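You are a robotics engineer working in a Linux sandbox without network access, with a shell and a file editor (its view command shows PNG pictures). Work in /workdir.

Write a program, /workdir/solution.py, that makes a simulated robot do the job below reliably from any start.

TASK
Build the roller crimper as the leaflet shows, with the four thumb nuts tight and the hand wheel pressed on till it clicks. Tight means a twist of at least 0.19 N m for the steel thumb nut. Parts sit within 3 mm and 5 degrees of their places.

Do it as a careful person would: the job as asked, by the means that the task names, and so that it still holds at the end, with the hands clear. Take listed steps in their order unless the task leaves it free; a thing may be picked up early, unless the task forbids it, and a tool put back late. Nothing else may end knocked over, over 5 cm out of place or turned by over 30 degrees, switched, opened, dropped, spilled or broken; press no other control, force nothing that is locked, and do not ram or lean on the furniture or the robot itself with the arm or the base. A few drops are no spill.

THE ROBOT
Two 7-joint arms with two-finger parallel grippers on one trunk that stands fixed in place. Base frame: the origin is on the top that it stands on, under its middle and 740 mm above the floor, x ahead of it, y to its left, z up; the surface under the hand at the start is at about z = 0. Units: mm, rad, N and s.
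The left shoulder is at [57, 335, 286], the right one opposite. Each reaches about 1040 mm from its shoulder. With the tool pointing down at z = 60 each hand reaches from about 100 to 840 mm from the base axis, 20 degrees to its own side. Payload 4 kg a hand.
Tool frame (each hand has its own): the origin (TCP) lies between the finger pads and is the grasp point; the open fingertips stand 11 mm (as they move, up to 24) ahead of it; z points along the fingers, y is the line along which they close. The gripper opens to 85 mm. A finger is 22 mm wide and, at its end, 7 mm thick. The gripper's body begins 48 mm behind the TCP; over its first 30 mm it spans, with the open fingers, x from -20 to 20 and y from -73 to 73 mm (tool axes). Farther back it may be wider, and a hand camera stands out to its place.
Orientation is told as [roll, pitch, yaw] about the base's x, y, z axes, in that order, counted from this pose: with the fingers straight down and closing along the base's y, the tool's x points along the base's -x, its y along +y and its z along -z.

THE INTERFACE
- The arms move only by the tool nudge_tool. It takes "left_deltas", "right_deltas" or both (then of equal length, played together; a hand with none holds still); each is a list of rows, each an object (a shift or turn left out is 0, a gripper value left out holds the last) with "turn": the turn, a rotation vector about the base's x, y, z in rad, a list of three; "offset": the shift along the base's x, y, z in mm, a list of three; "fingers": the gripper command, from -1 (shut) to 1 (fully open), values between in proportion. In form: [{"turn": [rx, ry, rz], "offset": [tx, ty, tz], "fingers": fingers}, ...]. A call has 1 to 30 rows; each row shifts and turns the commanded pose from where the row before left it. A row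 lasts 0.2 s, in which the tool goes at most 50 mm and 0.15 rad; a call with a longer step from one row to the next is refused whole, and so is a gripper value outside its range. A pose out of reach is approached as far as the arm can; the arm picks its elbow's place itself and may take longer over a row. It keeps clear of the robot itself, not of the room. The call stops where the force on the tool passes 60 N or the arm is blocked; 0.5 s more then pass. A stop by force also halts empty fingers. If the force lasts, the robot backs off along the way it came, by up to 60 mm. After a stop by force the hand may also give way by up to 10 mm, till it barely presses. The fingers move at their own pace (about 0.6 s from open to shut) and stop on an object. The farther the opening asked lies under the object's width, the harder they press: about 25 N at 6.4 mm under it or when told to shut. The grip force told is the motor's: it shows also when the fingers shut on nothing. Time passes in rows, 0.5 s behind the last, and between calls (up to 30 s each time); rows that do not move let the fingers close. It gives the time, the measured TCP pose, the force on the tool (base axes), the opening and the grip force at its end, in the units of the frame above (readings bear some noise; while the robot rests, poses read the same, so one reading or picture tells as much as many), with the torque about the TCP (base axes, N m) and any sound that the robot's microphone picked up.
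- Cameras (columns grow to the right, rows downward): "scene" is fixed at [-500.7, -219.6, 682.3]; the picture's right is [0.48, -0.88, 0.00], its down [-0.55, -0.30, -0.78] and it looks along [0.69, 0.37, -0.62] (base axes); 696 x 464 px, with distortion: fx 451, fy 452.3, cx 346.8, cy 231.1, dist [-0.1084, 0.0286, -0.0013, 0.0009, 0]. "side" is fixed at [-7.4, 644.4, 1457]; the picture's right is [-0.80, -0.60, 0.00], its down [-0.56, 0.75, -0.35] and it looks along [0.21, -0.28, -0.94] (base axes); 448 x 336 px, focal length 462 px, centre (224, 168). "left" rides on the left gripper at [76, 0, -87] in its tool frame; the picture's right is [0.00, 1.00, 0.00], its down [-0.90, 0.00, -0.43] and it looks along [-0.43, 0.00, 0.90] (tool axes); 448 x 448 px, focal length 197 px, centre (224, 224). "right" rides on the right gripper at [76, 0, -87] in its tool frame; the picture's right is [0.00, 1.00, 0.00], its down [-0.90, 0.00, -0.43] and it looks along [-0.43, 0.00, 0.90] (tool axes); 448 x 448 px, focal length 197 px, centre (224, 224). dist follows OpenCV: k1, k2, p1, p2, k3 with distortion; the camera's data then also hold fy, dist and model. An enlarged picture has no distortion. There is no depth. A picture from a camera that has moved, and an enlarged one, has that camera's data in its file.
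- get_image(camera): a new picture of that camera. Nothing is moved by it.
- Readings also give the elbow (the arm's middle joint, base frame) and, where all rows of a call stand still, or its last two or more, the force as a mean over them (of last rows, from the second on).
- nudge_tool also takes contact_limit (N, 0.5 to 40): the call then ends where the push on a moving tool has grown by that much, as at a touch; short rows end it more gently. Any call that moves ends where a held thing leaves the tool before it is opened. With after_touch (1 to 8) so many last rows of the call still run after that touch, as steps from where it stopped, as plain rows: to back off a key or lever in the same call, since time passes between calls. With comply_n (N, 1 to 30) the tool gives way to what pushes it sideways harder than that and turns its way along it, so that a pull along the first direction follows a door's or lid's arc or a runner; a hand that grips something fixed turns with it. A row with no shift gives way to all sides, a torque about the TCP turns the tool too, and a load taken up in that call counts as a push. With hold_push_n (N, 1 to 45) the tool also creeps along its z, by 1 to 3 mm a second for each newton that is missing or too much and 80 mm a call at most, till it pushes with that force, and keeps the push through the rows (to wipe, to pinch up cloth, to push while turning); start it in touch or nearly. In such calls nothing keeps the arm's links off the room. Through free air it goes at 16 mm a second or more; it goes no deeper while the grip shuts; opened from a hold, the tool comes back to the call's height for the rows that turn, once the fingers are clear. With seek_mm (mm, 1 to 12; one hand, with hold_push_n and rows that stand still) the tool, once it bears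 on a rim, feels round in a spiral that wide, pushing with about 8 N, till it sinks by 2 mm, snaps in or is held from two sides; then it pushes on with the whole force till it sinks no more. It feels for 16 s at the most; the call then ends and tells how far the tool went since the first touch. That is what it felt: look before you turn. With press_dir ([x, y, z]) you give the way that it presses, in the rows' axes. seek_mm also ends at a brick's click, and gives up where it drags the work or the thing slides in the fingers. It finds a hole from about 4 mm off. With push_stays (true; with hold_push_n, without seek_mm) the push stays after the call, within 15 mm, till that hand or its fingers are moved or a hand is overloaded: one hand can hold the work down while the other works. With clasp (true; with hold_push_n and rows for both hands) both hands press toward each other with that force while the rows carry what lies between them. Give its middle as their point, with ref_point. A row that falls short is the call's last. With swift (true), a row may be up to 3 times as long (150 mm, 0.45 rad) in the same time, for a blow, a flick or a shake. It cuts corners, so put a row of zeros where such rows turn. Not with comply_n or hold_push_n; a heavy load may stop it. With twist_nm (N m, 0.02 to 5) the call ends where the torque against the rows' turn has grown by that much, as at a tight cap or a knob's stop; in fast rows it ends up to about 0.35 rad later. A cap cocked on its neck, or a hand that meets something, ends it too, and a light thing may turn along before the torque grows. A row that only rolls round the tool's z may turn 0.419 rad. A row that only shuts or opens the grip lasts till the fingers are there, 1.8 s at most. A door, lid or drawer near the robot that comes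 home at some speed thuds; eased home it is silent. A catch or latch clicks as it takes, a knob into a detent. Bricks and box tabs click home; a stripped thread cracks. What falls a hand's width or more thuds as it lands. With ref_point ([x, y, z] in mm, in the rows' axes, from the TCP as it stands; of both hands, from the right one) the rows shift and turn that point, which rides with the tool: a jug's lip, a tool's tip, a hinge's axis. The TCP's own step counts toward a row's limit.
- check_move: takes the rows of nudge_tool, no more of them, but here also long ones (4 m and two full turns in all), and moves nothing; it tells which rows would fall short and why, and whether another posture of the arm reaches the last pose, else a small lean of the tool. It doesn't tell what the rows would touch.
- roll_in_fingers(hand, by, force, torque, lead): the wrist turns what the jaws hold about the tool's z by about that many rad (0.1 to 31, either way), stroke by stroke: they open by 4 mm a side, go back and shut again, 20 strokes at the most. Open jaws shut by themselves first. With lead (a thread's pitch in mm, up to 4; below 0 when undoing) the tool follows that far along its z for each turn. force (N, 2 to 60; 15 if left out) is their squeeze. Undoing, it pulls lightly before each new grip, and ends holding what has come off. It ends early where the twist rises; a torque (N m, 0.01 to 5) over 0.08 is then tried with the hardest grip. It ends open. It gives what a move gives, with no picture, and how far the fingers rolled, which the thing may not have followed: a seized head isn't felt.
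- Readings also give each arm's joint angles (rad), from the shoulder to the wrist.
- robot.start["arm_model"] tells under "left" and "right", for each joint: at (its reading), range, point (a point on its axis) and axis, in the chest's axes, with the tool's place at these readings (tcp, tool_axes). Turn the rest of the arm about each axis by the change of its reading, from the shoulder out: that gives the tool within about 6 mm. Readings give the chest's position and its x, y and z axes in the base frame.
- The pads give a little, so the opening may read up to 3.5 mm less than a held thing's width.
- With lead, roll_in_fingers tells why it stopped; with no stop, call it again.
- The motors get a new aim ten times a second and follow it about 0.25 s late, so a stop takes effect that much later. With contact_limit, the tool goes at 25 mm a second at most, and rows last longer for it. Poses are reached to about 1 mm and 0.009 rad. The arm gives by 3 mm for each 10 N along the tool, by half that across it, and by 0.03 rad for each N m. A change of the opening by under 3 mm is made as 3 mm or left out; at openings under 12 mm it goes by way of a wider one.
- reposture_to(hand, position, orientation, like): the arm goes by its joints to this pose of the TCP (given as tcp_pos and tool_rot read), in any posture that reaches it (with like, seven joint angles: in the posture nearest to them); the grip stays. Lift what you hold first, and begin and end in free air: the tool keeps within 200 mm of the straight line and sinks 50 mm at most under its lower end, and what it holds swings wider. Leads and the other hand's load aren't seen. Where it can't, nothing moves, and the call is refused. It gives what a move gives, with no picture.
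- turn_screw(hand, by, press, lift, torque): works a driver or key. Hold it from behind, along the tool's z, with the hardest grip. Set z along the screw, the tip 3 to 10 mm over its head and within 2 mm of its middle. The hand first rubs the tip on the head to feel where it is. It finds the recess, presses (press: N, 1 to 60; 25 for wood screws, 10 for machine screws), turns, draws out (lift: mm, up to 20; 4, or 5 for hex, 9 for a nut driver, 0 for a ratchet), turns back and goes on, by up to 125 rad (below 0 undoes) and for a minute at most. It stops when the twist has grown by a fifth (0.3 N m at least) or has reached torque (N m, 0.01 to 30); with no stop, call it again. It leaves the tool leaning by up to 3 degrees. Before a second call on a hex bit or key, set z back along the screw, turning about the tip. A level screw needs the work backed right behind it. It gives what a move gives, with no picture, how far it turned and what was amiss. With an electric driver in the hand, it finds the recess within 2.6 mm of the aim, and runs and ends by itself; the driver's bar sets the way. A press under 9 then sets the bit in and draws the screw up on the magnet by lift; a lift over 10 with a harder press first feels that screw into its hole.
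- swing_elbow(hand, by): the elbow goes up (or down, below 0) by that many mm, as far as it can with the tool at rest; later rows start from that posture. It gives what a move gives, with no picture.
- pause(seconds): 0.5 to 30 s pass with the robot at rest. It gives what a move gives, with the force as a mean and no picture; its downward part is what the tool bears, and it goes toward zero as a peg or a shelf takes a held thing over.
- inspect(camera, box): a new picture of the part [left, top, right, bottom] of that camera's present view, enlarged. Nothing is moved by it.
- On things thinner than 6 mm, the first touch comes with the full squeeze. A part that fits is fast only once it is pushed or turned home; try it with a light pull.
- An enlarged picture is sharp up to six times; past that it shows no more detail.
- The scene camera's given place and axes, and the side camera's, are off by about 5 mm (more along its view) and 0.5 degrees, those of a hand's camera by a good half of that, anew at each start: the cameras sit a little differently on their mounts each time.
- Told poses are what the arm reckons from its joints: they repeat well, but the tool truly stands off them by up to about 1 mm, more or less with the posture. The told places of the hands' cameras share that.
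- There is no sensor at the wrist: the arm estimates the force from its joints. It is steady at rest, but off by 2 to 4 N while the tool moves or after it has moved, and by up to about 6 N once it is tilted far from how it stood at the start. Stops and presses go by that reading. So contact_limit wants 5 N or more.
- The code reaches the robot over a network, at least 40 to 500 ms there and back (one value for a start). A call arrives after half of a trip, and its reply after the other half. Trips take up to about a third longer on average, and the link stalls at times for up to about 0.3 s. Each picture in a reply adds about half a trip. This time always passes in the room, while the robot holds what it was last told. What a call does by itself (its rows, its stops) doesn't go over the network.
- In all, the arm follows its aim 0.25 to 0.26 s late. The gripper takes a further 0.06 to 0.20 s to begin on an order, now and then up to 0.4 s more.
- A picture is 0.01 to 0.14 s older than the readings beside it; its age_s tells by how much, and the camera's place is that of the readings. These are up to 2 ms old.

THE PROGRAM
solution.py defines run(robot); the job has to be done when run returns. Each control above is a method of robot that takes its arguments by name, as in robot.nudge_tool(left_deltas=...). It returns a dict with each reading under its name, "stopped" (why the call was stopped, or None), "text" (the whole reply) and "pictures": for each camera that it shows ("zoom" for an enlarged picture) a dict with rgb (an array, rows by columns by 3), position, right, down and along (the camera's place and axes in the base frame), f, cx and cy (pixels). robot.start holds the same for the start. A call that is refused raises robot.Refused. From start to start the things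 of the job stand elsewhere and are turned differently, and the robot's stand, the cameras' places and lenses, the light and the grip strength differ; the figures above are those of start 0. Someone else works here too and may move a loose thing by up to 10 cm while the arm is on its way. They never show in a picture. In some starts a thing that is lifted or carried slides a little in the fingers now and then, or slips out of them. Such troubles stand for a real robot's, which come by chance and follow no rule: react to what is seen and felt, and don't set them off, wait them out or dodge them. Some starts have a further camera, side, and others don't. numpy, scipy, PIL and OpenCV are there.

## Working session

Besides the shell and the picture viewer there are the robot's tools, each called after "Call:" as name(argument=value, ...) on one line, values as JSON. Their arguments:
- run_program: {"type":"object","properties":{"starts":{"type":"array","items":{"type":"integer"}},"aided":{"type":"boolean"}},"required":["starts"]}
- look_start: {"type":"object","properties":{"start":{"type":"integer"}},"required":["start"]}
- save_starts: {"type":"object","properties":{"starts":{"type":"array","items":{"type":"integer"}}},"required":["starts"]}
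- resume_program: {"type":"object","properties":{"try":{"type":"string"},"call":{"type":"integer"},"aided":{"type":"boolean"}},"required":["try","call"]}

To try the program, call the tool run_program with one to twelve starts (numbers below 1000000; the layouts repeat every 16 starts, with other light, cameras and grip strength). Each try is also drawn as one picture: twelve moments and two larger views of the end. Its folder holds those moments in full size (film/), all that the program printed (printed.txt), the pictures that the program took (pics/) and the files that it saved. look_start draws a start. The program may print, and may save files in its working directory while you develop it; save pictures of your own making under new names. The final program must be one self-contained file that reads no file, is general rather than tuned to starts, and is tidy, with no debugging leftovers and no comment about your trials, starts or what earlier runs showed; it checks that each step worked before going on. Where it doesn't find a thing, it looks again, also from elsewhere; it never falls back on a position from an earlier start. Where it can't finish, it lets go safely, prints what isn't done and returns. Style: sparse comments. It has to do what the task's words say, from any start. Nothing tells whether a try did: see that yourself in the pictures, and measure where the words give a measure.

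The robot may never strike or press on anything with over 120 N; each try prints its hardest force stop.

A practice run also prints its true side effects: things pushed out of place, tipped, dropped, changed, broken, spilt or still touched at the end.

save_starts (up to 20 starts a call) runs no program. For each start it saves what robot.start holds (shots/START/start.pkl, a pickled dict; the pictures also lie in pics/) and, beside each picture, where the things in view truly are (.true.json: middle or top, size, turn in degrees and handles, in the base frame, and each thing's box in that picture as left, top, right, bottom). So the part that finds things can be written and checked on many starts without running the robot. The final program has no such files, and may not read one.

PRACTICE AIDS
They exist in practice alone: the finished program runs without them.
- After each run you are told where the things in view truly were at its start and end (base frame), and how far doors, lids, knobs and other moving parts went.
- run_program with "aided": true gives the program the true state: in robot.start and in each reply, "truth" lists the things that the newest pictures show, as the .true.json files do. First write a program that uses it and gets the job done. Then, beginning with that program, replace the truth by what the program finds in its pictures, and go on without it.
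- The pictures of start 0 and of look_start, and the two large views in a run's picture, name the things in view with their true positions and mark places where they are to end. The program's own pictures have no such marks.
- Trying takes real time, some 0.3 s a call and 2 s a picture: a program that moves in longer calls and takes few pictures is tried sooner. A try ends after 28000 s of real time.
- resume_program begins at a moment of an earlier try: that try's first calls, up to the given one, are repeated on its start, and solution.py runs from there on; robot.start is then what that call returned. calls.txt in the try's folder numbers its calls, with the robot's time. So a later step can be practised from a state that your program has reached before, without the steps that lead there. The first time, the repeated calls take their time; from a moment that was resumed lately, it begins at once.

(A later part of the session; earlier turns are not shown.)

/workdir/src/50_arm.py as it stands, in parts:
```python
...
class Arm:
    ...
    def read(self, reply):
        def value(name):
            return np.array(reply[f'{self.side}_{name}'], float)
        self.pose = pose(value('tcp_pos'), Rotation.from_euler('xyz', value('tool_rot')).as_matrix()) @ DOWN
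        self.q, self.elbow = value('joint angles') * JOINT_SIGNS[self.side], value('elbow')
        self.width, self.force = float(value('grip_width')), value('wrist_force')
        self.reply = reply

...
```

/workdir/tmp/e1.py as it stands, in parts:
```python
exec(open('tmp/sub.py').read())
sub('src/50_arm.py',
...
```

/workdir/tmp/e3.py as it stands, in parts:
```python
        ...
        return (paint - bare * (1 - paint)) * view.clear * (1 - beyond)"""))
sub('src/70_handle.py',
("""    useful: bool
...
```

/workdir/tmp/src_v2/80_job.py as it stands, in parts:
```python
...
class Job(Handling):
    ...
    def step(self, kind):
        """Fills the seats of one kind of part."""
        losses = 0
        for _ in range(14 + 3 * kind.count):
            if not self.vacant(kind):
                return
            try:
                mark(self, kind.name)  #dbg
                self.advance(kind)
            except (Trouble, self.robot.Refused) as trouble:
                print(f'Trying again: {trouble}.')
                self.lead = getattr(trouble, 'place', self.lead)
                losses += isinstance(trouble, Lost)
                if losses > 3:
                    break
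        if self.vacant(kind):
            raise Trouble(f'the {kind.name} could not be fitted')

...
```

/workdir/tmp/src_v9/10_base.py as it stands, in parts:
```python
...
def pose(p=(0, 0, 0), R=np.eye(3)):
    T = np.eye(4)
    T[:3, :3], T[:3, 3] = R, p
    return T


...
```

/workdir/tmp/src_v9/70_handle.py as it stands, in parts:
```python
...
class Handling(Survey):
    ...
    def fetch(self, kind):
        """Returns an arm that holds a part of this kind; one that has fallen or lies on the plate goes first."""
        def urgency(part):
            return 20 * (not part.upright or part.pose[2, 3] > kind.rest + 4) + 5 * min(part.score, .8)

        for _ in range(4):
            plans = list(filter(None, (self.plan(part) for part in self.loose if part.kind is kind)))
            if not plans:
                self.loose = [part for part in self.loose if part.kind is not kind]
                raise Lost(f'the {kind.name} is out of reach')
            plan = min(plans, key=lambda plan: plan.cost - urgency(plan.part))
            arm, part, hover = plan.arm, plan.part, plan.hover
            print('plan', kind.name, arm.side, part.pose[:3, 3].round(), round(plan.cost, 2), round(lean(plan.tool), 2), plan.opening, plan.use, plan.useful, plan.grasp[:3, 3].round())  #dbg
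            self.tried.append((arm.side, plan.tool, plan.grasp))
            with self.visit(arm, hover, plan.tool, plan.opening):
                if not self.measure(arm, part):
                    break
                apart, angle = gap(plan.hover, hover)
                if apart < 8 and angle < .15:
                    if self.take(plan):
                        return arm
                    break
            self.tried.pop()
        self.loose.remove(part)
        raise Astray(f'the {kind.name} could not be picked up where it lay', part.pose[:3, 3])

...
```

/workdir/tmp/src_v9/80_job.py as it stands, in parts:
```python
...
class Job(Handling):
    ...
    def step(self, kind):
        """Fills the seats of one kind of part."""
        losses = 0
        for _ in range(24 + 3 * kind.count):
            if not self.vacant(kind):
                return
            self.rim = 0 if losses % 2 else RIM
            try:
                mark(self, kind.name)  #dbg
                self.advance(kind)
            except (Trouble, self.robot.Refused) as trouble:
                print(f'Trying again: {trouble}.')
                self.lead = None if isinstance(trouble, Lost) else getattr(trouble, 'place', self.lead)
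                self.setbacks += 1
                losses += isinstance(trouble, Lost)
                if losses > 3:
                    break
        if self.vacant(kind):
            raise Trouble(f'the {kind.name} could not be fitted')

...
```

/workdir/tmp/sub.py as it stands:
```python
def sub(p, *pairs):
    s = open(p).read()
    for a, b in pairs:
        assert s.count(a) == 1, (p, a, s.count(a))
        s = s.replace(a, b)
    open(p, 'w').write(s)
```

```bash
cd /workdir && grep -n "class Trouble" -A22 src/10_base.py && cat > tmp/e2.py <<'EOF'
exec(open('tmp/sub.py').read())
sub('src/70_handle.py',
 ('''            if not plans:
                self.loose = [part for part in self.loose if part.kind is not kind]
''','''            if not plans:
                part = min((part for part in self.loose if part.kind is kind), key=lambda part: part.score)
                if part.score < 1:
                    break
                self.loose = [part for part in self.loose if part.kind is not kind]
'''))
EOF
python3 tmp/e2.py; sed -n '/def fetch/,/could not be picked/p' src/70_handle.py
```

```text
23:class Trouble(Exception):
24-    """A step did not work."""
25-
26-
27-class Astray(Trouble):
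28-    """A part is not where it should be; place is where it was last."""
29-
30-    def __init__(self, message, place):
31-        super().__init__(message)
32-        self.place = place
33-
34-
35-class Lost(Trouble):
36-    """A part is nowhere to be seen, or out of reach."""
37-
38-
39-# ---------------------------------------------------------------- geometry
40-
41-def pose(p=(0, 0, 0), R=np.eye(3)):
42-    T = np.eye(4)
43-    T[:3, :3], T[:3, 3] = R, p
44-    return T
45-
    def fetch(self, kind):
        """Returns an arm that holds a part of this kind; one that has fallen or lies on the plate goes first."""
        def urgency(part):
            return 20 * (not part.upright or part.pose[2, 3] > kind.rest + 4) + 5 * min(part.score, .8)

        for _ in range(4):
            plans = list(filter(None, (self.plan(part) for part in self.loose if part.kind is kind)))
            if not plans:
                part = min((part for part in self.loose if part.kind is kind), key=lambda part: part.score)
                if part.score < 1:
                    break
                self.loose = [part for part in self.loose if part.kind is not kind]
                raise Lost(f'the {kind.name} is out of reach')
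            plan = min(plans, key=lambda plan: plan.cost - urgency(plan.part))
            arm, part, hover = plan.arm, plan.part, plan.hover
            print('plan', kind.name, arm.side, part.pose[:3, 3].round(), round(plan.cost, 2), round(lean(plan.tool), 2), plan.opening, plan.use, plan.useful, plan.grasp[:3, 3].round())  #dbg
            self.tried.append((arm.side, plan.tool, plan.grasp))
            with self.visit(arm, hover, plan.tool, plan.opening):
                if not self.measure(arm, part):
                    break
                apart, angle = gap(plan.hover, hover)
                if apart < 8 and angle < .15:
                    if self.take(plan):
                        return arm
                    break
            self.tried.pop()
        self.loose.remove(part)
        raise Astray(f'the {kind.name} could not be picked up where it lay', part.pose[:3, 3])
```

```bash
cd /workdir && grep -n "Lost" src/*.py && cat > tmp/e3.py <<'EOF'
exec(open('tmp/sub.py').read())
sub('src/70_handle.py',
 ('''                part = min((part for part in self.loose if part.kind is kind), key=lambda part: part.score)
                if part.score < 1:
                    break
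                self.loose = [part for part in self.loose if part.kind is not kind]
                raise Lost(f'the {kind.name} is out of reach')
''','''                unsure = [part.pose[:3, 3] for part in self.loose if part.kind is kind and .5 < part.score < 1]
                self.loose = [part for part in self.loose if part.kind is not kind]
                raise Lost(f'the {kind.name} is out of reach', *unsure[:1])
'''))
sub('src/10_base.py',
 ('def __init__(self, message, place):','def __init__(self, message, place=None):'),
 ('class Lost(Trouble):','class Lost(Astray):'))
sub('src/80_job.py',
 ("self.lead = None if isinstance(trouble, Lost) else getattr(trouble, 'place', self.lead)", "self.lead = getattr(trouble, 'place', self.lead)"))
EOF
python3 tmp/e3.py; ./build.sh tmp/dbg.py tmp/x5.py
```

```text
src/10_base.py:35:class Lost(Trouble):
src/65_survey.py:237:            raise Lost(f'the {kind.name} is not found')
src/70_handle.py:221:                raise Lost(f'the {kind.name} is out of reach')
src/80_job.py:250:                self.lead = None if isinstance(trouble, Lost) else getattr(trouble, 'place', self.lead)
src/80_job.py:252:                losses += isinstance(trouble, Lost)
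2353 solution.py
```

Call:
run_program(starts=[272,278,265,266,267,268,269,270,271,288,294,312])

```text
start 272: the program ran to its end; ended at 1862 s after 492 calls; force stops 0; side effects: none; picture: runs/071_start272/film.png
truly, at the start (base frame, mm): lower bearing block middle [84.0, 67.0, 13.0], turned 91.0 degrees; lower bearing block middle [289.0, -310.0, 13.0], turned -86.0 degrees; plain roller middle [482.0, 266.0, 23.0], turned -135.0 degrees; double bearing block middle [210.0, -29.0, 15.0], turned -49.0 degrees; double bearing block middle [181.0, 153.0, 15.0], turned 70.0 degrees; drive roller middle [585.0, 280.0, 23.0], turned -133.0 degrees; bearing cap middle [484.0, 67.0, 14.0], turned 143.0 degrees; bearing cap middle [56.0, -150.0, 14.0], turned -1.0 degrees; spring bush middle [22.0, 163.0, 8.0], turned -7.0 degrees; spring bush middle [37.0, -245.0, 8.0], turned 126.0 degrees; spring bush middle [-53.0, -183.0, 8.0], turned -48.0 degrees; spring bush middle [95.0, -37.0, 8.0], turned -28.0 degrees; feed table middle [475.0, 499.0, 20.0], turned -133.0 degrees; depth stop middle [732.0, 396.0, 26.0], turned 54.0 degrees; steel thumb nut middle [-96.0, 0.0, 7.0], turned -41.0 degrees; steel thumb nut middle [-72.0, 105.0, 7.0], turned -161.0 degrees
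truly, at the end (base frame, mm): lower bearing block middle [452.0, 216.0, 23.0], turned -135.0 degrees; lower bearing block middle [280.0, 42.0, 23.0], turned 45.0 degrees; plain roller middle [366.0, 129.0, 36.0], turned -45.0 degrees; double bearing block middle [279.0, 42.0, 51.0], turned 45.0 degrees; double bearing block middle [453.0, 215.0, 51.0], turned 45.0 degrees; drive roller middle [359.0, 121.0, 66.0], turned 135.0 degrees; bearing cap middle [279.0, 43.0, 80.0], turned -135.0 degrees; bearing cap middle [452.0, 215.0, 80.0], turned 44.0 degrees; spring bush middle [470.0, 197.0, 102.0], turned -98.0 degrees; spring bush middle [262.0, 61.0, 102.0], turned 11.0 degrees; spring bush middle [297.0, 25.0, 102.0], turned 36.0 degrees; spring bush middle [435.0, 232.0, 102.0], turned -1.0 degrees; feed table middle [327.0, 167.0, 30.0], turned -135.0 degrees; depth stop middle [397.0, 97.0, 36.0], turned 45.0 degrees; steel thumb nut middle [470.0, 197.0, 117.0], turned 33.0 degrees; steel thumb nut middle [297.0, 25.0, 117.0], turned -175.0 degrees
DONE

start 278: the program ran to its end; ended at 1941 s after 495 calls; force stops 0; side effects: none; picture: runs/071_start278/film.png
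truly, at the start (base frame, mm): lower bearing block middle [92.0, 139.0, 13.0], turned -82.0 degrees; lower bearing block middle [185.0, 238.0, 13.0], turned 39.0 degrees; plain roller middle [479.0, 304.0, 23.0], turned -137.0 degrees; double bearing block middle [106.0, -172.0, 15.0], turned 96.0 degrees; double bearing block middle [158.0, -44.0, 15.0], turned 130.0 degrees; drive roller middle [597.0, 274.0, 23.0], turned -139.0 degrees; bearing cap middle [-118.0, -45.0, 14.0], turned 31.0 degrees; bearing cap middle [301.0, -257.0, 14.0], turned 67.0 degrees; spring bush middle [275.0, -31.0, 8.0], turned -99.0 degrees; spring bush middle [252.0, -288.0, 8.0], turned -41.0 degrees; spring bush middle [255.0, -199.0, 8.0], turned -140.0 degrees; spring bush middle [372.0, -20.0, 8.0], turned -81.0 degrees; feed table middle [591.0, 371.0, 20.0], turned -42.0 degrees; depth stop middle [724.0, 399.0, 26.0], turned -107.0 degrees; steel thumb nut middle [4.0, 173.0, 7.0], turned 156.0 degrees; steel thumb nut middle [83.0, -92.0, 7.0], turned -174.0 degrees
truly, at the end (base frame, mm): lower bearing block middle [280.0, 42.0, 23.0], turned 45.0 degrees; lower bearing block middle [454.0, 215.0, 23.0], turned -135.0 degrees; plain roller middle [367.0, 129.0, 36.0], turned -45.0 degrees; double bearing block middle [454.0, 215.0, 51.0], turned 45.0 degrees; double bearing block middle [280.0, 42.0, 51.0], turned -135.0 degrees; drive roller middle [359.0, 121.0, 66.0], turned 135.0 degrees; bearing cap middle [453.0, 215.0, 80.0], turned 45.0 degrees; bearing cap middle [280.0, 42.0, 80.0], turned 45.0 degrees; spring bush middle [436.0, 232.0, 102.0], turned -54.0 degrees; spring bush middle [298.0, 24.0, 102.0], turned -18.0 degrees; spring bush middle [263.0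, 60.0, 102.0], turned -117.0 degrees; spring bush middle [471.0, 197.0, 102.0], turned -76.0 degrees; feed table middle [328.0, 166.0, 30.0], turned 45.0 degrees; depth stop middle [399.0, 97.0, 36.0], turned -135.0 degrees; steel thumb nut middle [262.0, 60.0, 117.0], turned -24.0 degrees; steel thumb nut middle [470.0, 197.0, 117.0], turned -179.0 degrees
Trying again: the thumb nut slipped out of the fingers.
DONE

start 265: the program ran to its end; ended at 1612 s after 445 calls; force stops 0; side effects: none; picture: runs/071_start265/film.png
truly, at the start (base frame, mm): lower bearing block middle [297.0, -382.0, 13.0], turned -154.0 degrees; lower bearing block middle [445.0, -266.0, 13.0], turned -140.0 degrees; plain roller middle [288.0, 351.0, 23.0], turned -94.0 degrees; double bearing block middle [219.0, 12.0, 15.0], turned -104.0 degrees; double bearing block middle [484.0, 77.0, 15.0], turned 164.0 degrees; drive roller middle [388.0, 421.0, 23.0], turned -90.0 degrees; bearing cap middle [192.0, -219.0, 14.0], turned -8.0 degrees; bearing cap middle [313.0, -169.0, 14.0], turned 117.0 degrees; spring bush middle [341.0, -100.0, 8.0], turned 47.0 degrees; spring bush middle [291.0, -78.0, 8.0], turned -3.0 degrees; spring bush middle [627.0, -204.0, 8.0], turned -126.0 degrees; spring bush middle [388.0, -344.0, 8.0], turned -166.0 degrees; feed table middle [495.0, 480.0, 20.0], turned -4.0 degrees; depth stop middle [522.0, 601.0, 26.0], turned 6.0 degrees; steel thumb nut middle [164.0, -322.0, 7.0], turned 81.0 degrees; steel thumb nut middle [336.0, -39.0, 7.0], turned 159.0 degrees
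truly, at the end (base frame, mm): lower bearing block middle [368.0, 273.0, 23.0], turned -90.0 degrees; lower bearing block middle [367.0, 28.0, 23.0], turned -90.0 degrees; plain roller middle [367.0, 150.0, 36.0], turned 180.0 degrees; double bearing block middle [367.0, 273.0, 51.0], turned -90.0 degrees; double bearing block middle [367.0, 28.0, 51.0], turned 90.0 degrees; drive roller middle [368.0, 141.0, 66.0], turned -180.0 degrees; bearing cap middle [367.0, 272.0, 80.0], turned 90.0 degrees; bearing cap middle [368.0, 28.0, 80.0], turned 90.0 degrees; spring bush middle [393.0, 28.0, 102.0], turned 65.0 degrees; spring bush middle [392.0, 272.0, 102.0], turned 49.0 degrees; spring bush middle [342.0, 272.0, 102.0], turned 165.0 degrees; spring bush middle [343.0, 28.0, 102.0], turned -115.0 degrees; feed table middle [313.0, 149.0, 30.0], turned -90.0 degrees; depth stop middle [413.0, 150.0, 36.0], turned -90.0 degrees; steel thumb nut middle [392.0, 272.0, 117.0], turned 42.0 degrees; steel thumb nut middle [393.0, 28.0, 117.0], turned 142.0 degrees
DONE

start 266: the program ran to its end; ended at 1849 s after 516 calls; force stops 0; side effects: none; picture: runs/071_start266/film.png
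truly, at the start (base frame, mm): lower bearing block middle [185.0, 181.0, 13.0], turned 119.0 degrees; lower bearing block middle [404.0, -240.0, 13.0], turned 18.0 degrees; plain roller middle [350.0, 344.0, 23.0], turned -82.0 degrees; double bearing block middle [68.0, -112.0, 15.0], turned -109.0 degrees; double bearing block middle [606.0, -113.0, 15.0], turned -105.0 degrees; drive roller middle [416.0, 428.0, 23.0], turned -95.0 degrees; bearing cap middle [428.0, -125.0, 14.0], turned 177.0 degrees; bearing cap middle [472.0, -11.0, 14.0], turned -11.0 degrees; spring bush middle [451.0, -235.0, 8.0], turned -1.0 degrees; spring bush middle [229.0, -288.0, 8.0], turned 97.0 degrees; spring bush middle [502.0, -289.0, 8.0], turned -161.0 degrees; spring bush middle [366.0, -52.0, 8.0], turned -102.0 degrees; feed table middle [280.0, 514.0, 20.0], turned -14.0 degrees; depth stop middle [200.0, 624.0, 26.0], turned -6.0 degrees; steel thumb nut middle [563.0, -171.0, 7.0], turned 88.0 degrees; steel thumb nut middle [238.0, -32.0, 7.0], turned 151.0 degrees
truly, at the end (base frame, mm): lower bearing block middle [368.0, 27.0, 23.0], turned -90.0 degrees; lower bearing block middle [368.0, 272.0, 23.0], turned 90.0 degrees; plain roller middle [369.0, 150.0, 36.0], turned 180.0 degrees; double bearing block middle [368.0, 272.0, 51.0], turned -90.0 degrees; double bearing block middle [368.0, 27.0, 51.0], turned -90.0 degrees; drive roller middle [368.0, 140.0, 66.0], turned -180.0 degrees; bearing cap middle [368.0, 271.0, 80.0], turned -90.0 degrees; bearing cap middle [368.0, 28.0, 80.0], turned -90.0 degrees; spring bush middle [393.0, 28.0, 102.0], turned -110.0 degrees; spring bush middle [343.0, 28.0, 102.0], turned -94.0 degrees; feed table middle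 [314.0, 149.0, 30.0], turned -90.0 degrees; depth stop middle [413.0, 149.0, 36.0], turned -90.0 degrees; steel thumb nut middle [343.0, 28.0, 117.0], turned 114.0 degrees; steel thumb nut middle [393.0, 28.0, 117.0], turned 151.0 degrees; steel thumb nut middle [393.0, 272.0, 117.0], turned -36.0 degrees; hand wheel middle [368.0, -6.0, 66.0], turned 180.0 degrees
Trying again: the lower bearing block slipped out of the fingers.
Trying again: the double bearing block could not be picked up where it lay.
DONE

start 267: the program ran to its end; ended at 2066 s after 638 calls; force stops 0; side effects: none; picture: runs/071_start267/film.png
truly, at the start (base frame, mm): lower bearing block middle [146.0, 205.0, 13.0], turned 41.0 degrees; lower bearing block middle [334.0, 19.0, 13.0], turned 83.0 degrees; plain roller middle [302.0, 389.0, 23.0], turned -84.0 degrees; double bearing block middle [237.0, -34.0, 15.0], turned 158.0 degrees; double bearing block middle [121.0, 111.0, 15.0], turned -79.0 degrees; drive roller middle [286.0, 466.0, 23.0], turned -87.0 degrees; bearing cap middle [232.0, -141.0, 14.0], turned 59.0 degrees; bearing cap middle [439.0, -236.0, 14.0], turned 158.0 degrees; spring bush middle [451.0, 233.0, 8.0], turned -18.0 degrees; spring bush middle [442.0, 62.0, 8.0], turned 31.0 degrees; spring bush middle [491.0, -273.0, 8.0], turned 129.0 degrees; spring bush middle [445.0, -20.0, 8.0], turned -84.0 degrees; feed table middle [337.0, 577.0, 20.0], turned -158.0 degrees; depth stop middle [278.0, 731.0, 26.0], turned 176.0 degrees; steel thumb nut middle [207.0, -252.0, 7.0], turned 136.0 degrees; steel thumb nut middle [66.0, -188.0, 7.0], turned -60.0 degrees
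truly, at the end (base frame, mm): lower bearing block middle [318.0, 77.0, 23.0], turned 90.0 degrees; lower bearing block middle [317.0, 322.0, 23.0], turned 90.0 degrees; plain roller middle [318.0, 199.0, 36.0], turned -180.0 degrees; double bearing block middle [319.0, 77.0, 51.0], turned 90.0 degrees; double bearing block middle [318.0, 322.0, 51.0], turned -90.0 degrees; drive roller middle [318.0, 190.0, 66.0], turned -180.0 degrees; bearing cap middle [319.0, 78.0, 80.0], turned 90.0 degrees; bearing cap middle [318.0, 322.0, 80.0], turned -90.0 degrees; spring bush middle [342.0, 322.0, 102.0], turned 51.0 degrees; spring bush middle [343.0, 77.0, 102.0], turned 39.0 degrees; spring bush middle [292.0, 321.0, 102.0], turned -162.0 degrees; spring bush middle [293.0, 78.0, 102.0], turned -94.0 degrees; feed table middle [264.0, 200.0, 30.0], turned 90.0 degrees; depth stop middle [363.0, 200.0, 36.0], turned 90.0 degrees; steel thumb nut middle [342.0, 322.0, 117.0], turned 156.0 degrees; steel thumb nut middle [292.0, 322.0, 117.0], turned -122.0 degrees
Trying again: the double bearing block could not be picked up where it lay.
Trying again: the thumb nut could not be picked up where it lay.
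Trying again: the thumb nut is not found.
DONE

start 268: the program ran to its end; ended at 2175 s after 606 calls; force stops 0; side effects: none; picture: runs/071_start268/film.png
truly, at the start (base frame, mm): lower bearing block middle [178.0, 109.0, 13.0], turned 24.0 degrees; lower bearing block middle [469.0, -39.0, 13.0], turned 65.0 degrees; plain roller middle [384.0, 353.0, 23.0], turned -92.0 degrees; double bearing block middle [462.0, -99.0, 15.0], turned -72.0 degrees; double bearing block middle [106.0, -133.0, 15.0], turned 77.0 degrees; drive roller middle [358.0, 405.0, 23.0], turned -90.0 degrees; bearing cap middle [607.0, -235.0, 14.0], turned 93.0 degrees; bearing cap middle [253.0, -207.0, 14.0], turned 140.0 degrees; spring bush middle [361.0, -196.0, 8.0], turned -178.0 degrees; spring bush middle [315.0, -321.0, 8.0], turned -160.0 degrees; spring bush middle [205.0, -283.0, 8.0], turned -130.0 degrees; spring bush middle [272.0, -53.0, 8.0], turned 156.0 degrees; feed table middle [450.0, 501.0, 20.0], turned 14.0 degrees; depth stop middle [261.0, 595.0, 26.0], turned -10.0 degrees; steel thumb nut middle [262.0, -296.0, 7.0], turned -124.0 degrees; steel thumb nut middle [198.0, 3.0, 7.0], turned -11.0 degrees
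truly, at the end (base frame, mm): lower bearing block middle [368.0, 27.0, 23.0], turned -90.0 degrees; lower bearing block middle [368.0, 273.0, 23.0], turned 90.0 degrees; plain roller middle [368.0, 150.0, 36.0], turned -180.0 degrees; double bearing block middle [369.0, 27.0, 51.0], turned -90.0 degrees; double bearing block middle [368.0, 273.0, 51.0], turned -90.0 degrees; drive roller middle [368.0, 140.0, 66.0], turned -180.0 degrees; bearing cap middle [368.0, 28.0, 80.0], turned 90.0 degrees; bearing cap middle [368.0, 273.0, 80.0], turned -90.0 degrees; spring bush middle [392.0, 272.0, 102.0], turned -121.0 degrees; spring bush middle [393.0, 29.0, 102.0], turned -129.0 degrees; spring bush middle [343.0, 272.0, 102.0], turned -119.0 degrees; spring bush middle [343.0, 28.0, 102.0], turned 165.0 degrees; feed table middle [314.0, 150.0, 30.0], turned -90.0 degrees; depth stop middle [413.0, 150.0, 36.0], turned -90.0 degrees; steel thumb nut middle [343.0, 28.0, 117.0], turned -115.0 degrees; steel thumb nut middle [343.0, 272.0, 117.0], turned -52.0 degrees
Trying again: the lower bearing block slipped out of the fingers.
Trying again: the double bearing block slipped out of the fingers.
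Trying again: the double bearing block needs a new look.
Trying again: the thumb nut slipped out of the fingers.
DONE

start 269: the program ran to its end; ended at 1722 s after 478 calls; force stops 0; side effects: none; picture: runs/071_start269/film.png
truly, at the start (base frame, mm): lower bearing block middle [165.0, 293.0, 13.0], turned 150.0 degrees; lower bearing block middle [233.0, 5.0, 13.0], turned -114.0 degrees; plain roller middle [333.0, 414.0, 23.0], turned -90.0 degrees; double bearing block middle [247.0, -178.0, 15.0], turned -146.0 degrees; double bearing block middle [181.0, 91.0, 15.0], turned -116.0 degrees; drive roller middle [249.0, 491.0, 23.0], turned -97.0 degrees; bearing cap middle [15.0, -109.0, 14.0], turned 58.0 degrees; bearing cap middle [95.0, -145.0, 14.0], turned -43.0 degrees; spring bush middle [367.0, -91.0, 8.0], turned 33.0 degrees; spring bush middle [353.0, -47.0, 8.0], turned -68.0 degrees; spring bush middle [421.0, 54.0, 8.0], turned 144.0 degrees; spring bush middle [382.0, -299.0, 8.0], turned 34.0 degrees; feed table middle [175.0, 572.0, 20.0], turned 178.0 degrees; depth stop middle [440.0, 626.0, 26.0], turned 161.0 degrees; steel thumb nut middle [414.0, -226.0, 7.0], turned -179.0 degrees; steel thumb nut middle [360.0, 1.0, 7.0], turned 117.0 degrees
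truly, at the end (base frame, mm): lower bearing block middle [318.0, 322.0, 23.0], turned -90.0 degrees; lower bearing block middle [317.0, 77.0, 23.0], turned -90.0 degrees; plain roller middle [317.0, 200.0, 36.0], turned 180.0 degrees; double bearing block middle [317.0, 77.0, 51.0], turned -90.0 degrees; double bearing block middle [318.0, 322.0, 51.0], turned -90.0 degrees; drive roller middle [317.0, 190.0, 66.0], turned -180.0 degrees; bearing cap middle [317.0, 78.0, 80.0], turned 89.0 degrees; bearing cap middle [317.0, 322.0, 80.0], turned -90.0 degrees; spring bush middle [342.0, 78.0, 102.0], turned -56.0 degrees; spring bush middle [292.0, 78.0, 102.0], turned 155.0 degrees; spring bush middle [292.0, 321.0, 102.0], turned 103.0 degrees; feed table middle [263.0, 200.0, 30.0], turned 90.0 degrees; depth stop middle [363.0, 199.0, 36.0], turned 90.0 degrees; steel thumb nut middle [342.0, 322.0, 117.0], turned -157.0 degrees; steel thumb nut middle [342.0, 78.0, 117.0], turned 97.0 degrees; steel thumb nut middle [292.0, 322.0, 117.0], turned -129.0 degrees
DONE

start 270: the program ran to its end; ended at 1750 s after 473 calls; force stops 0; side effects: none; picture: runs/071_start270/film.png
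truly, at the start (base frame, mm): lower bearing block middle [478.0, -264.0, 13.0], turned 94.0 degrees; lower bearing block middle [240.0, 184.0, 13.0], turned 102.0 degrees; plain roller middle [362.0, 361.0, 23.0], turned -91.0 degrees; double bearing block middle [399.0, -373.0, 15.0], turned 138.0 degrees; double bearing block middle [430.0, -200.0, 15.0], turned -81.0 degrees; drive roller middle [397.0, 425.0, 23.0], turned -88.0 degrees; bearing cap middle [533.0, -182.0, 14.0], turned -141.0 degrees; bearing cap middle [80.0, -220.0, 14.0], turned -2.0 degrees; spring bush middle [490.0, -91.0, 8.0], turned 90.0 degrees; spring bush middle [194.0, 119.0, 8.0], turned -30.0 degrees; spring bush middle [484.0, 222.0, 8.0], turned -18.0 degrees; spring bush middle [373.0, -112.0, 8.0], turned 121.0 degrees; feed table middle [394.0, 504.0, 20.0], turned -2.0 degrees; depth stop middle [219.0, 583.0, 26.0], turned 72.0 degrees; steel thumb nut middle [367.0, -38.0, 7.0], turned 104.0 degrees; steel thumb nut middle [316.0, -113.0, 7.0], turned 41.0 degrees
truly, at the end (base frame, mm): lower bearing block middle [368.0, 27.0, 23.0], turned 90.0 degrees; lower bearing block middle [368.0, 272.0, 23.0], turned 90.0 degrees; plain roller middle [367.0, 150.0, 36.0], turned 180.0 degrees; double bearing block middle [367.0, 272.0, 51.0], turned 90.0 degrees; double bearing block middle [368.0, 27.0, 51.0], turned -90.0 degrees; drive roller middle [367.0, 139.0, 66.0], turned 180.0 degrees; bearing cap middle [368.0, 28.0, 80.0], turned -90.0 degrees; bearing cap middle [367.0, 272.0, 80.0], turned 89.0 degrees; spring bush middle [392.0, 272.0, 102.0], turned 121.0 degrees; spring bush middle [342.0, 272.0, 102.0], turned -44.0 degrees; spring bush middle [342.0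, 28.0, 102.0], turned -40.0 degrees; spring bush middle [392.0, 28.0, 102.0], turned 131.0 degrees; feed table middle [314.0, 150.0, 30.0], turned -90.0 degrees; depth stop middle [413.0, 150.0, 36.0], turned -90.0 degrees; steel thumb nut middle [342.0, 272.0, 117.0], turned 130.0 degrees; steel thumb nut middle [392.0, 272.0, 117.0], turned 69.0 degrees
Trying again: the lower bearing block slipped out of the fingers.
DONE

start 271: the program ran to its end; ended at 1851 s after 517 calls; force stops 0; side effects: none; picture: runs/071_start271/film.png
truly, at the start (base frame, mm): lower bearing block middle [424.0, -125.0, 13.0], turned -82.0 degrees; lower bearing block middle [633.0, -90.0, 13.0], turned -93.0 degrees; plain roller middle [333.0, 334.0, 23.0], turned -91.0 degrees; double bearing block middle [516.0, -120.0, 15.0], turned 53.0 degrees; double bearing block middle [221.0, 154.0, 15.0], turned 2.0 degrees; drive roller middle [449.0, 439.0, 23.0], turned -89.0 degrees; bearing cap middle [431.0, -43.0, 14.0], turned -44.0 degrees; bearing cap middle [374.0, -303.0, 14.0], turned -104.0 degrees; spring bush middle [273.0, -33.0, 8.0], turned 166.0 degrees; spring bush middle [449.0, -202.0, 8.0], turned 74.0 degrees; spring bush middle [488.0, -29.0, 8.0], turned 165.0 degrees; spring bush middle [491.0, 77.0, 8.0], turned 159.0 degrees; feed table middle [380.0, 506.0, 20.0], turned 3.0 degrees; depth stop middle [473.0, 572.0, 26.0], turned 6.0 degrees; steel thumb nut middle [272.0, -167.0, 7.0], turned 37.0 degrees; steel thumb nut middle [138.0, 107.0, 7.0], turned -8.0 degrees
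truly, at the end (base frame, mm): lower bearing block middle [367.0, 27.0, 23.0], turned -90.0 degrees; lower bearing block middle [367.0, 272.0, 23.0], turned 90.0 degrees; plain roller middle [367.0, 151.0, 36.0], turned 0.0 degrees; double bearing block middle [368.0, 272.0, 51.0], turned 90.0 degrees; double bearing block middle [367.0, 27.0, 51.0], turned -90.0 degrees; drive roller middle [368.0, 140.0, 66.0], turned 180.0 degrees; bearing cap middle [367.0, 28.0, 80.0], turned -90.0 degrees; bearing cap middle [368.0, 272.0, 80.0], turned -90.0 degrees; spring bush middle [342.0, 272.0, 102.0], turned 149.0 degrees; spring bush middle [392.0, 28.0, 102.0], turned 173.0 degrees; spring bush middle [342.0, 28.0, 102.0], turned 169.0 degrees; feed table middle [313.0, 150.0, 30.0], turned -90.0 degrees; depth stop middle [413.0, 150.0, 36.0], turned -90.0 degrees; steel thumb nut middle [392.0, 272.0, 117.0], turned 58.0 degrees; steel thumb nut middle [342.0, 272.0, 117.0], turned -49.0 degrees; steel thumb nut middle [392.0, 28.0, 117.0], turned 23.0 degrees
Trying again: the bearing cap slipped out of the fingers.
Trying again: the feed table does not go on.
DONE

start 288: the program ran to its end; ended at 2431 s after 690 calls; force stops 0; side effects: none; picture: runs/071_start288/film.png
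truly, at the start (base frame, mm): lower bearing block middle [84.0, 67.0, 13.0], turned 91.0 degrees; lower bearing block middle [289.0, -310.0, 13.0], turned -86.0 degrees; plain roller middle [482.0, 266.0, 23.0], turned -135.0 degrees; double bearing block middle [210.0, -29.0, 15.0], turned -49.0 degrees; double bearing block middle [181.0, 153.0, 15.0], turned 70.0 degrees; drive roller middle [585.0, 280.0, 23.0], turned -133.0 degrees; bearing cap middle [484.0, 67.0, 14.0], turned 143.0 degrees; bearing cap middle [56.0, -150.0, 14.0], turned -1.0 degrees; spring bush middle [22.0, 163.0, 8.0], turned -7.0 degrees; spring bush middle [37.0, -245.0, 8.0], turned 126.0 degrees; spring bush middle [-53.0, -183.0, 8.0], turned -48.0 degrees; spring bush middle [95.0, -37.0, 8.0], turned -28.0 degrees; feed table middle [475.0, 500.0, 20.0], turned -133.0 degrees; depth stop middle [732.0, 396.0, 26.0], turned 54.0 degrees; steel thumb nut middle [-96.0, 0.0, 7.0], turned -41.0 degrees; steel thumb nut middle [-72.0, 105.0, 7.0], turned -161.0 degrees
truly, at the end (base frame, mm): lower bearing block middle [452.0, 216.0, 23.0], turned 45.0 degrees; lower bearing block middle [279.0, 42.0, 23.0], turned 45.0 degrees; plain roller middle [366.0, 129.0, 36.0], turned -45.0 degrees; double bearing block middle [279.0, 42.0, 51.0], turned -135.0 degrees; double bearing block middle [453.0, 215.0, 51.0], turned 45.0 degrees; drive roller middle [359.0, 122.0, 66.0], turned 135.0 degrees; bearing cap middle [279.0, 43.0, 80.0], turned -135.0 degrees; bearing cap middle [453.0, 215.0, 80.0], turned 45.0 degrees; spring bush middle [470.0, 197.0, 102.0], turned -121.0 degrees; spring bush middle [262.0, 60.0, 102.0], turned 11.0 degrees; spring bush middle [297.0, 25.0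, 102.0], turned 36.0 degrees; spring bush middle [435.0, 233.0, 102.0], turned 16.0 degrees; feed table middle [327.0, 167.0, 30.0], turned -135.0 degrees; depth stop middle [398.0, 97.0, 36.0], turned 45.0 degrees; steel thumb nut middle [262.0, 60.0, 117.0], turned 109.0 degrees; steel thumb nut middle [297.0, 25.0, 117.0], turned -180.0 degrees
Trying again: the lower bearing block slipped out of the fingers.
Trying again: the double bearing block slipped out of the fingers.
Trying again: the thumb nut could not be picked up where it lay.
DONE

start 294: the program ran to its end; ended at 2215 s after 695 calls; force stops 0; side effects: none; picture: runs/071_start294/film.png
truly, at the start (base frame, mm): lower bearing block middle [92.0, 139.0, 13.0], turned -82.0 degrees; lower bearing block middle [185.0, 238.0, 13.0], turned 39.0 degrees; plain roller middle [479.0, 304.0, 23.0], turned -137.0 degrees; double bearing block middle [106.0, -172.0, 15.0], turned 96.0 degrees; double bearing block middle [158.0, -44.0, 15.0], turned 130.0 degrees; drive roller middle [597.0, 274.0, 23.0], turned -139.0 degrees; bearing cap middle [-118.0, -45.0, 14.0], turned 31.0 degrees; bearing cap middle [301.0, -257.0, 14.0], turned 67.0 degrees; spring bush middle [275.0, -31.0, 8.0], turned -99.0 degrees; spring bush middle [252.0, -288.0, 8.0], turned -41.0 degrees; spring bush middle [255.0, -199.0, 8.0], turned -140.0 degrees; spring bush middle [372.0, -20.0, 8.0], turned -81.0 degrees; feed table middle [591.0, 371.0, 20.0], turned -42.0 degrees; depth stop middle [724.0, 399.0, 26.0], turned -107.0 degrees; steel thumb nut middle [4.0, 173.0, 7.0], turned 156.0 degrees; steel thumb nut middle [83.0, -92.0, 7.0], turned -174.0 degrees
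truly, at the end (base frame, mm): lower bearing block middle [280.0, 42.0, 23.0], turned 45.0 degrees; lower bearing block middle [452.0, 216.0, 23.0], turned -135.0 degrees; plain roller middle [366.0, 128.0, 36.0], turned -45.0 degrees; double bearing block middle [452.0, 216.0, 51.0], turned 45.0 degrees; double bearing block middle [279.0, 42.0, 51.0], turned -135.0 degrees; drive roller middle [358.0, 122.0, 66.0], turned 135.0 degrees; bearing cap middle [452.0, 216.0, 80.0], turned 45.0 degrees; bearing cap middle [280.0, 42.0, 80.0], turned 45.0 degrees; spring bush middle [434.0, 232.0, 102.0], turned -54.0 degrees; spring bush middle [262.0, 60.0, 102.0], turned -21.0 degrees; spring bush middle [297.0, 25.0, 102.0], turned -117.0 degrees; spring bush middle [470.0, 197.0, 102.0], turned -58.0 degrees; feed table middle [328.0, 167.0, 30.0], turned 45.0 degrees; depth stop middle [398.0, 97.0, 36.0], turned -135.0 degrees; steel thumb nut middle [262.0, 60.0, 117.0], turned 8.0 degrees; steel thumb nut middle [470.0, 197.0, 117.0], turned 177.0 degrees
Trying again: the lower bearing block slipped out of the fingers.
Trying again: the bearing cap slipped out of the fingers.
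Trying again: the thumb nut could not be picked up where it lay.
Trying again: the thumb nut slipped out of the fingers.
DONE

start 312: the program ran to its end; ended at 2389 s after 627 calls; force stops 0; side effects: none; picture: runs/071_start312/film.png
truly, at the start (base frame, mm): lower bearing block middle [82.0, -123.0, 13.0], turned -118.0 degrees; lower bearing block middle [340.0, -191.0, 13.0], turned 153.0 degrees; plain roller middle [209.0, 98.0, 23.0], turned -83.0 degrees; double bearing block middle [156.0, -601.0, 15.0], turned -85.0 degrees; double bearing block middle [318.0, -322.0, 15.0], turned -133.0 degrees; drive roller middle [261.0, 190.0, 23.0], turned -93.0 degrees; bearing cap middle [428.0, -576.0, 14.0], turned -82.0 degrees; bearing cap middle [326.0, -508.0, 14.0], turned 31.0 degrees; spring bush middle [388.0, -345.0, 8.0], turned -14.0 degrees; spring bush middle [97.0, -534.0, 8.0], turned -24.0 degrees; spring bush middle [-66.0, -371.0, 8.0], turned -91.0 degrees; spring bush middle [358.0, -427.0, 8.0], turned 16.0 degrees; feed table middle [224.0, 258.0, 20.0], turned -179.0 degrees; depth stop middle [201.0, 392.0, 26.0], turned -178.0 degrees; steel thumb nut middle [160.0, -421.0, 7.0], turned -138.0 degrees; steel thumb nut middle [96.0, -247.0, 7.0], turned -127.0 degrees
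truly, at the end (base frame, mm): lower bearing block middle [218.0, -223.0, 23.0], turned -90.0 degrees; lower bearing block middle [218.0, 23.0, 23.0], turned -90.0 degrees; plain roller middle [218.0, -100.0, 36.0], turned 0.0 degrees; double bearing block middle [218.0, -223.0, 51.0], turned -90.0 degrees; double bearing block middle [218.0, 23.0, 51.0], turned -90.0 degrees; drive roller middle [218.0, -109.0, 66.0], turned 180.0 degrees; bearing cap middle [218.0, -221.0, 80.0], turned 90.0 degrees; bearing cap middle [218.0, 22.0, 80.0], turned 90.0 degrees; spring bush middle [243.0, 22.0, 102.0], turned -24.0 degrees; spring bush middle [243.0, -222.0, 102.0], turned 86.0 degrees; spring bush middle [194.0, -222.0, 102.0], turned 79.0 degrees; spring bush middle [193.0, 22.0, 102.0], turned 163.0 degrees; feed table middle [164.0, -101.0, 30.0], turned -90.0 degrees; depth stop middle [264.0, -99.0, 36.0], turned 90.0 degrees; steel thumb nut middle [193.0, -222.0, 117.0], turned 102.0 degrees; steel thumb nut middle [243.0, 22.0, 117.0], turned 94.0 degrees
Trying again: the drive roller could not be picked up where it lay.
Trying again: the spring bush could not be picked up where it lay.
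DONE
```

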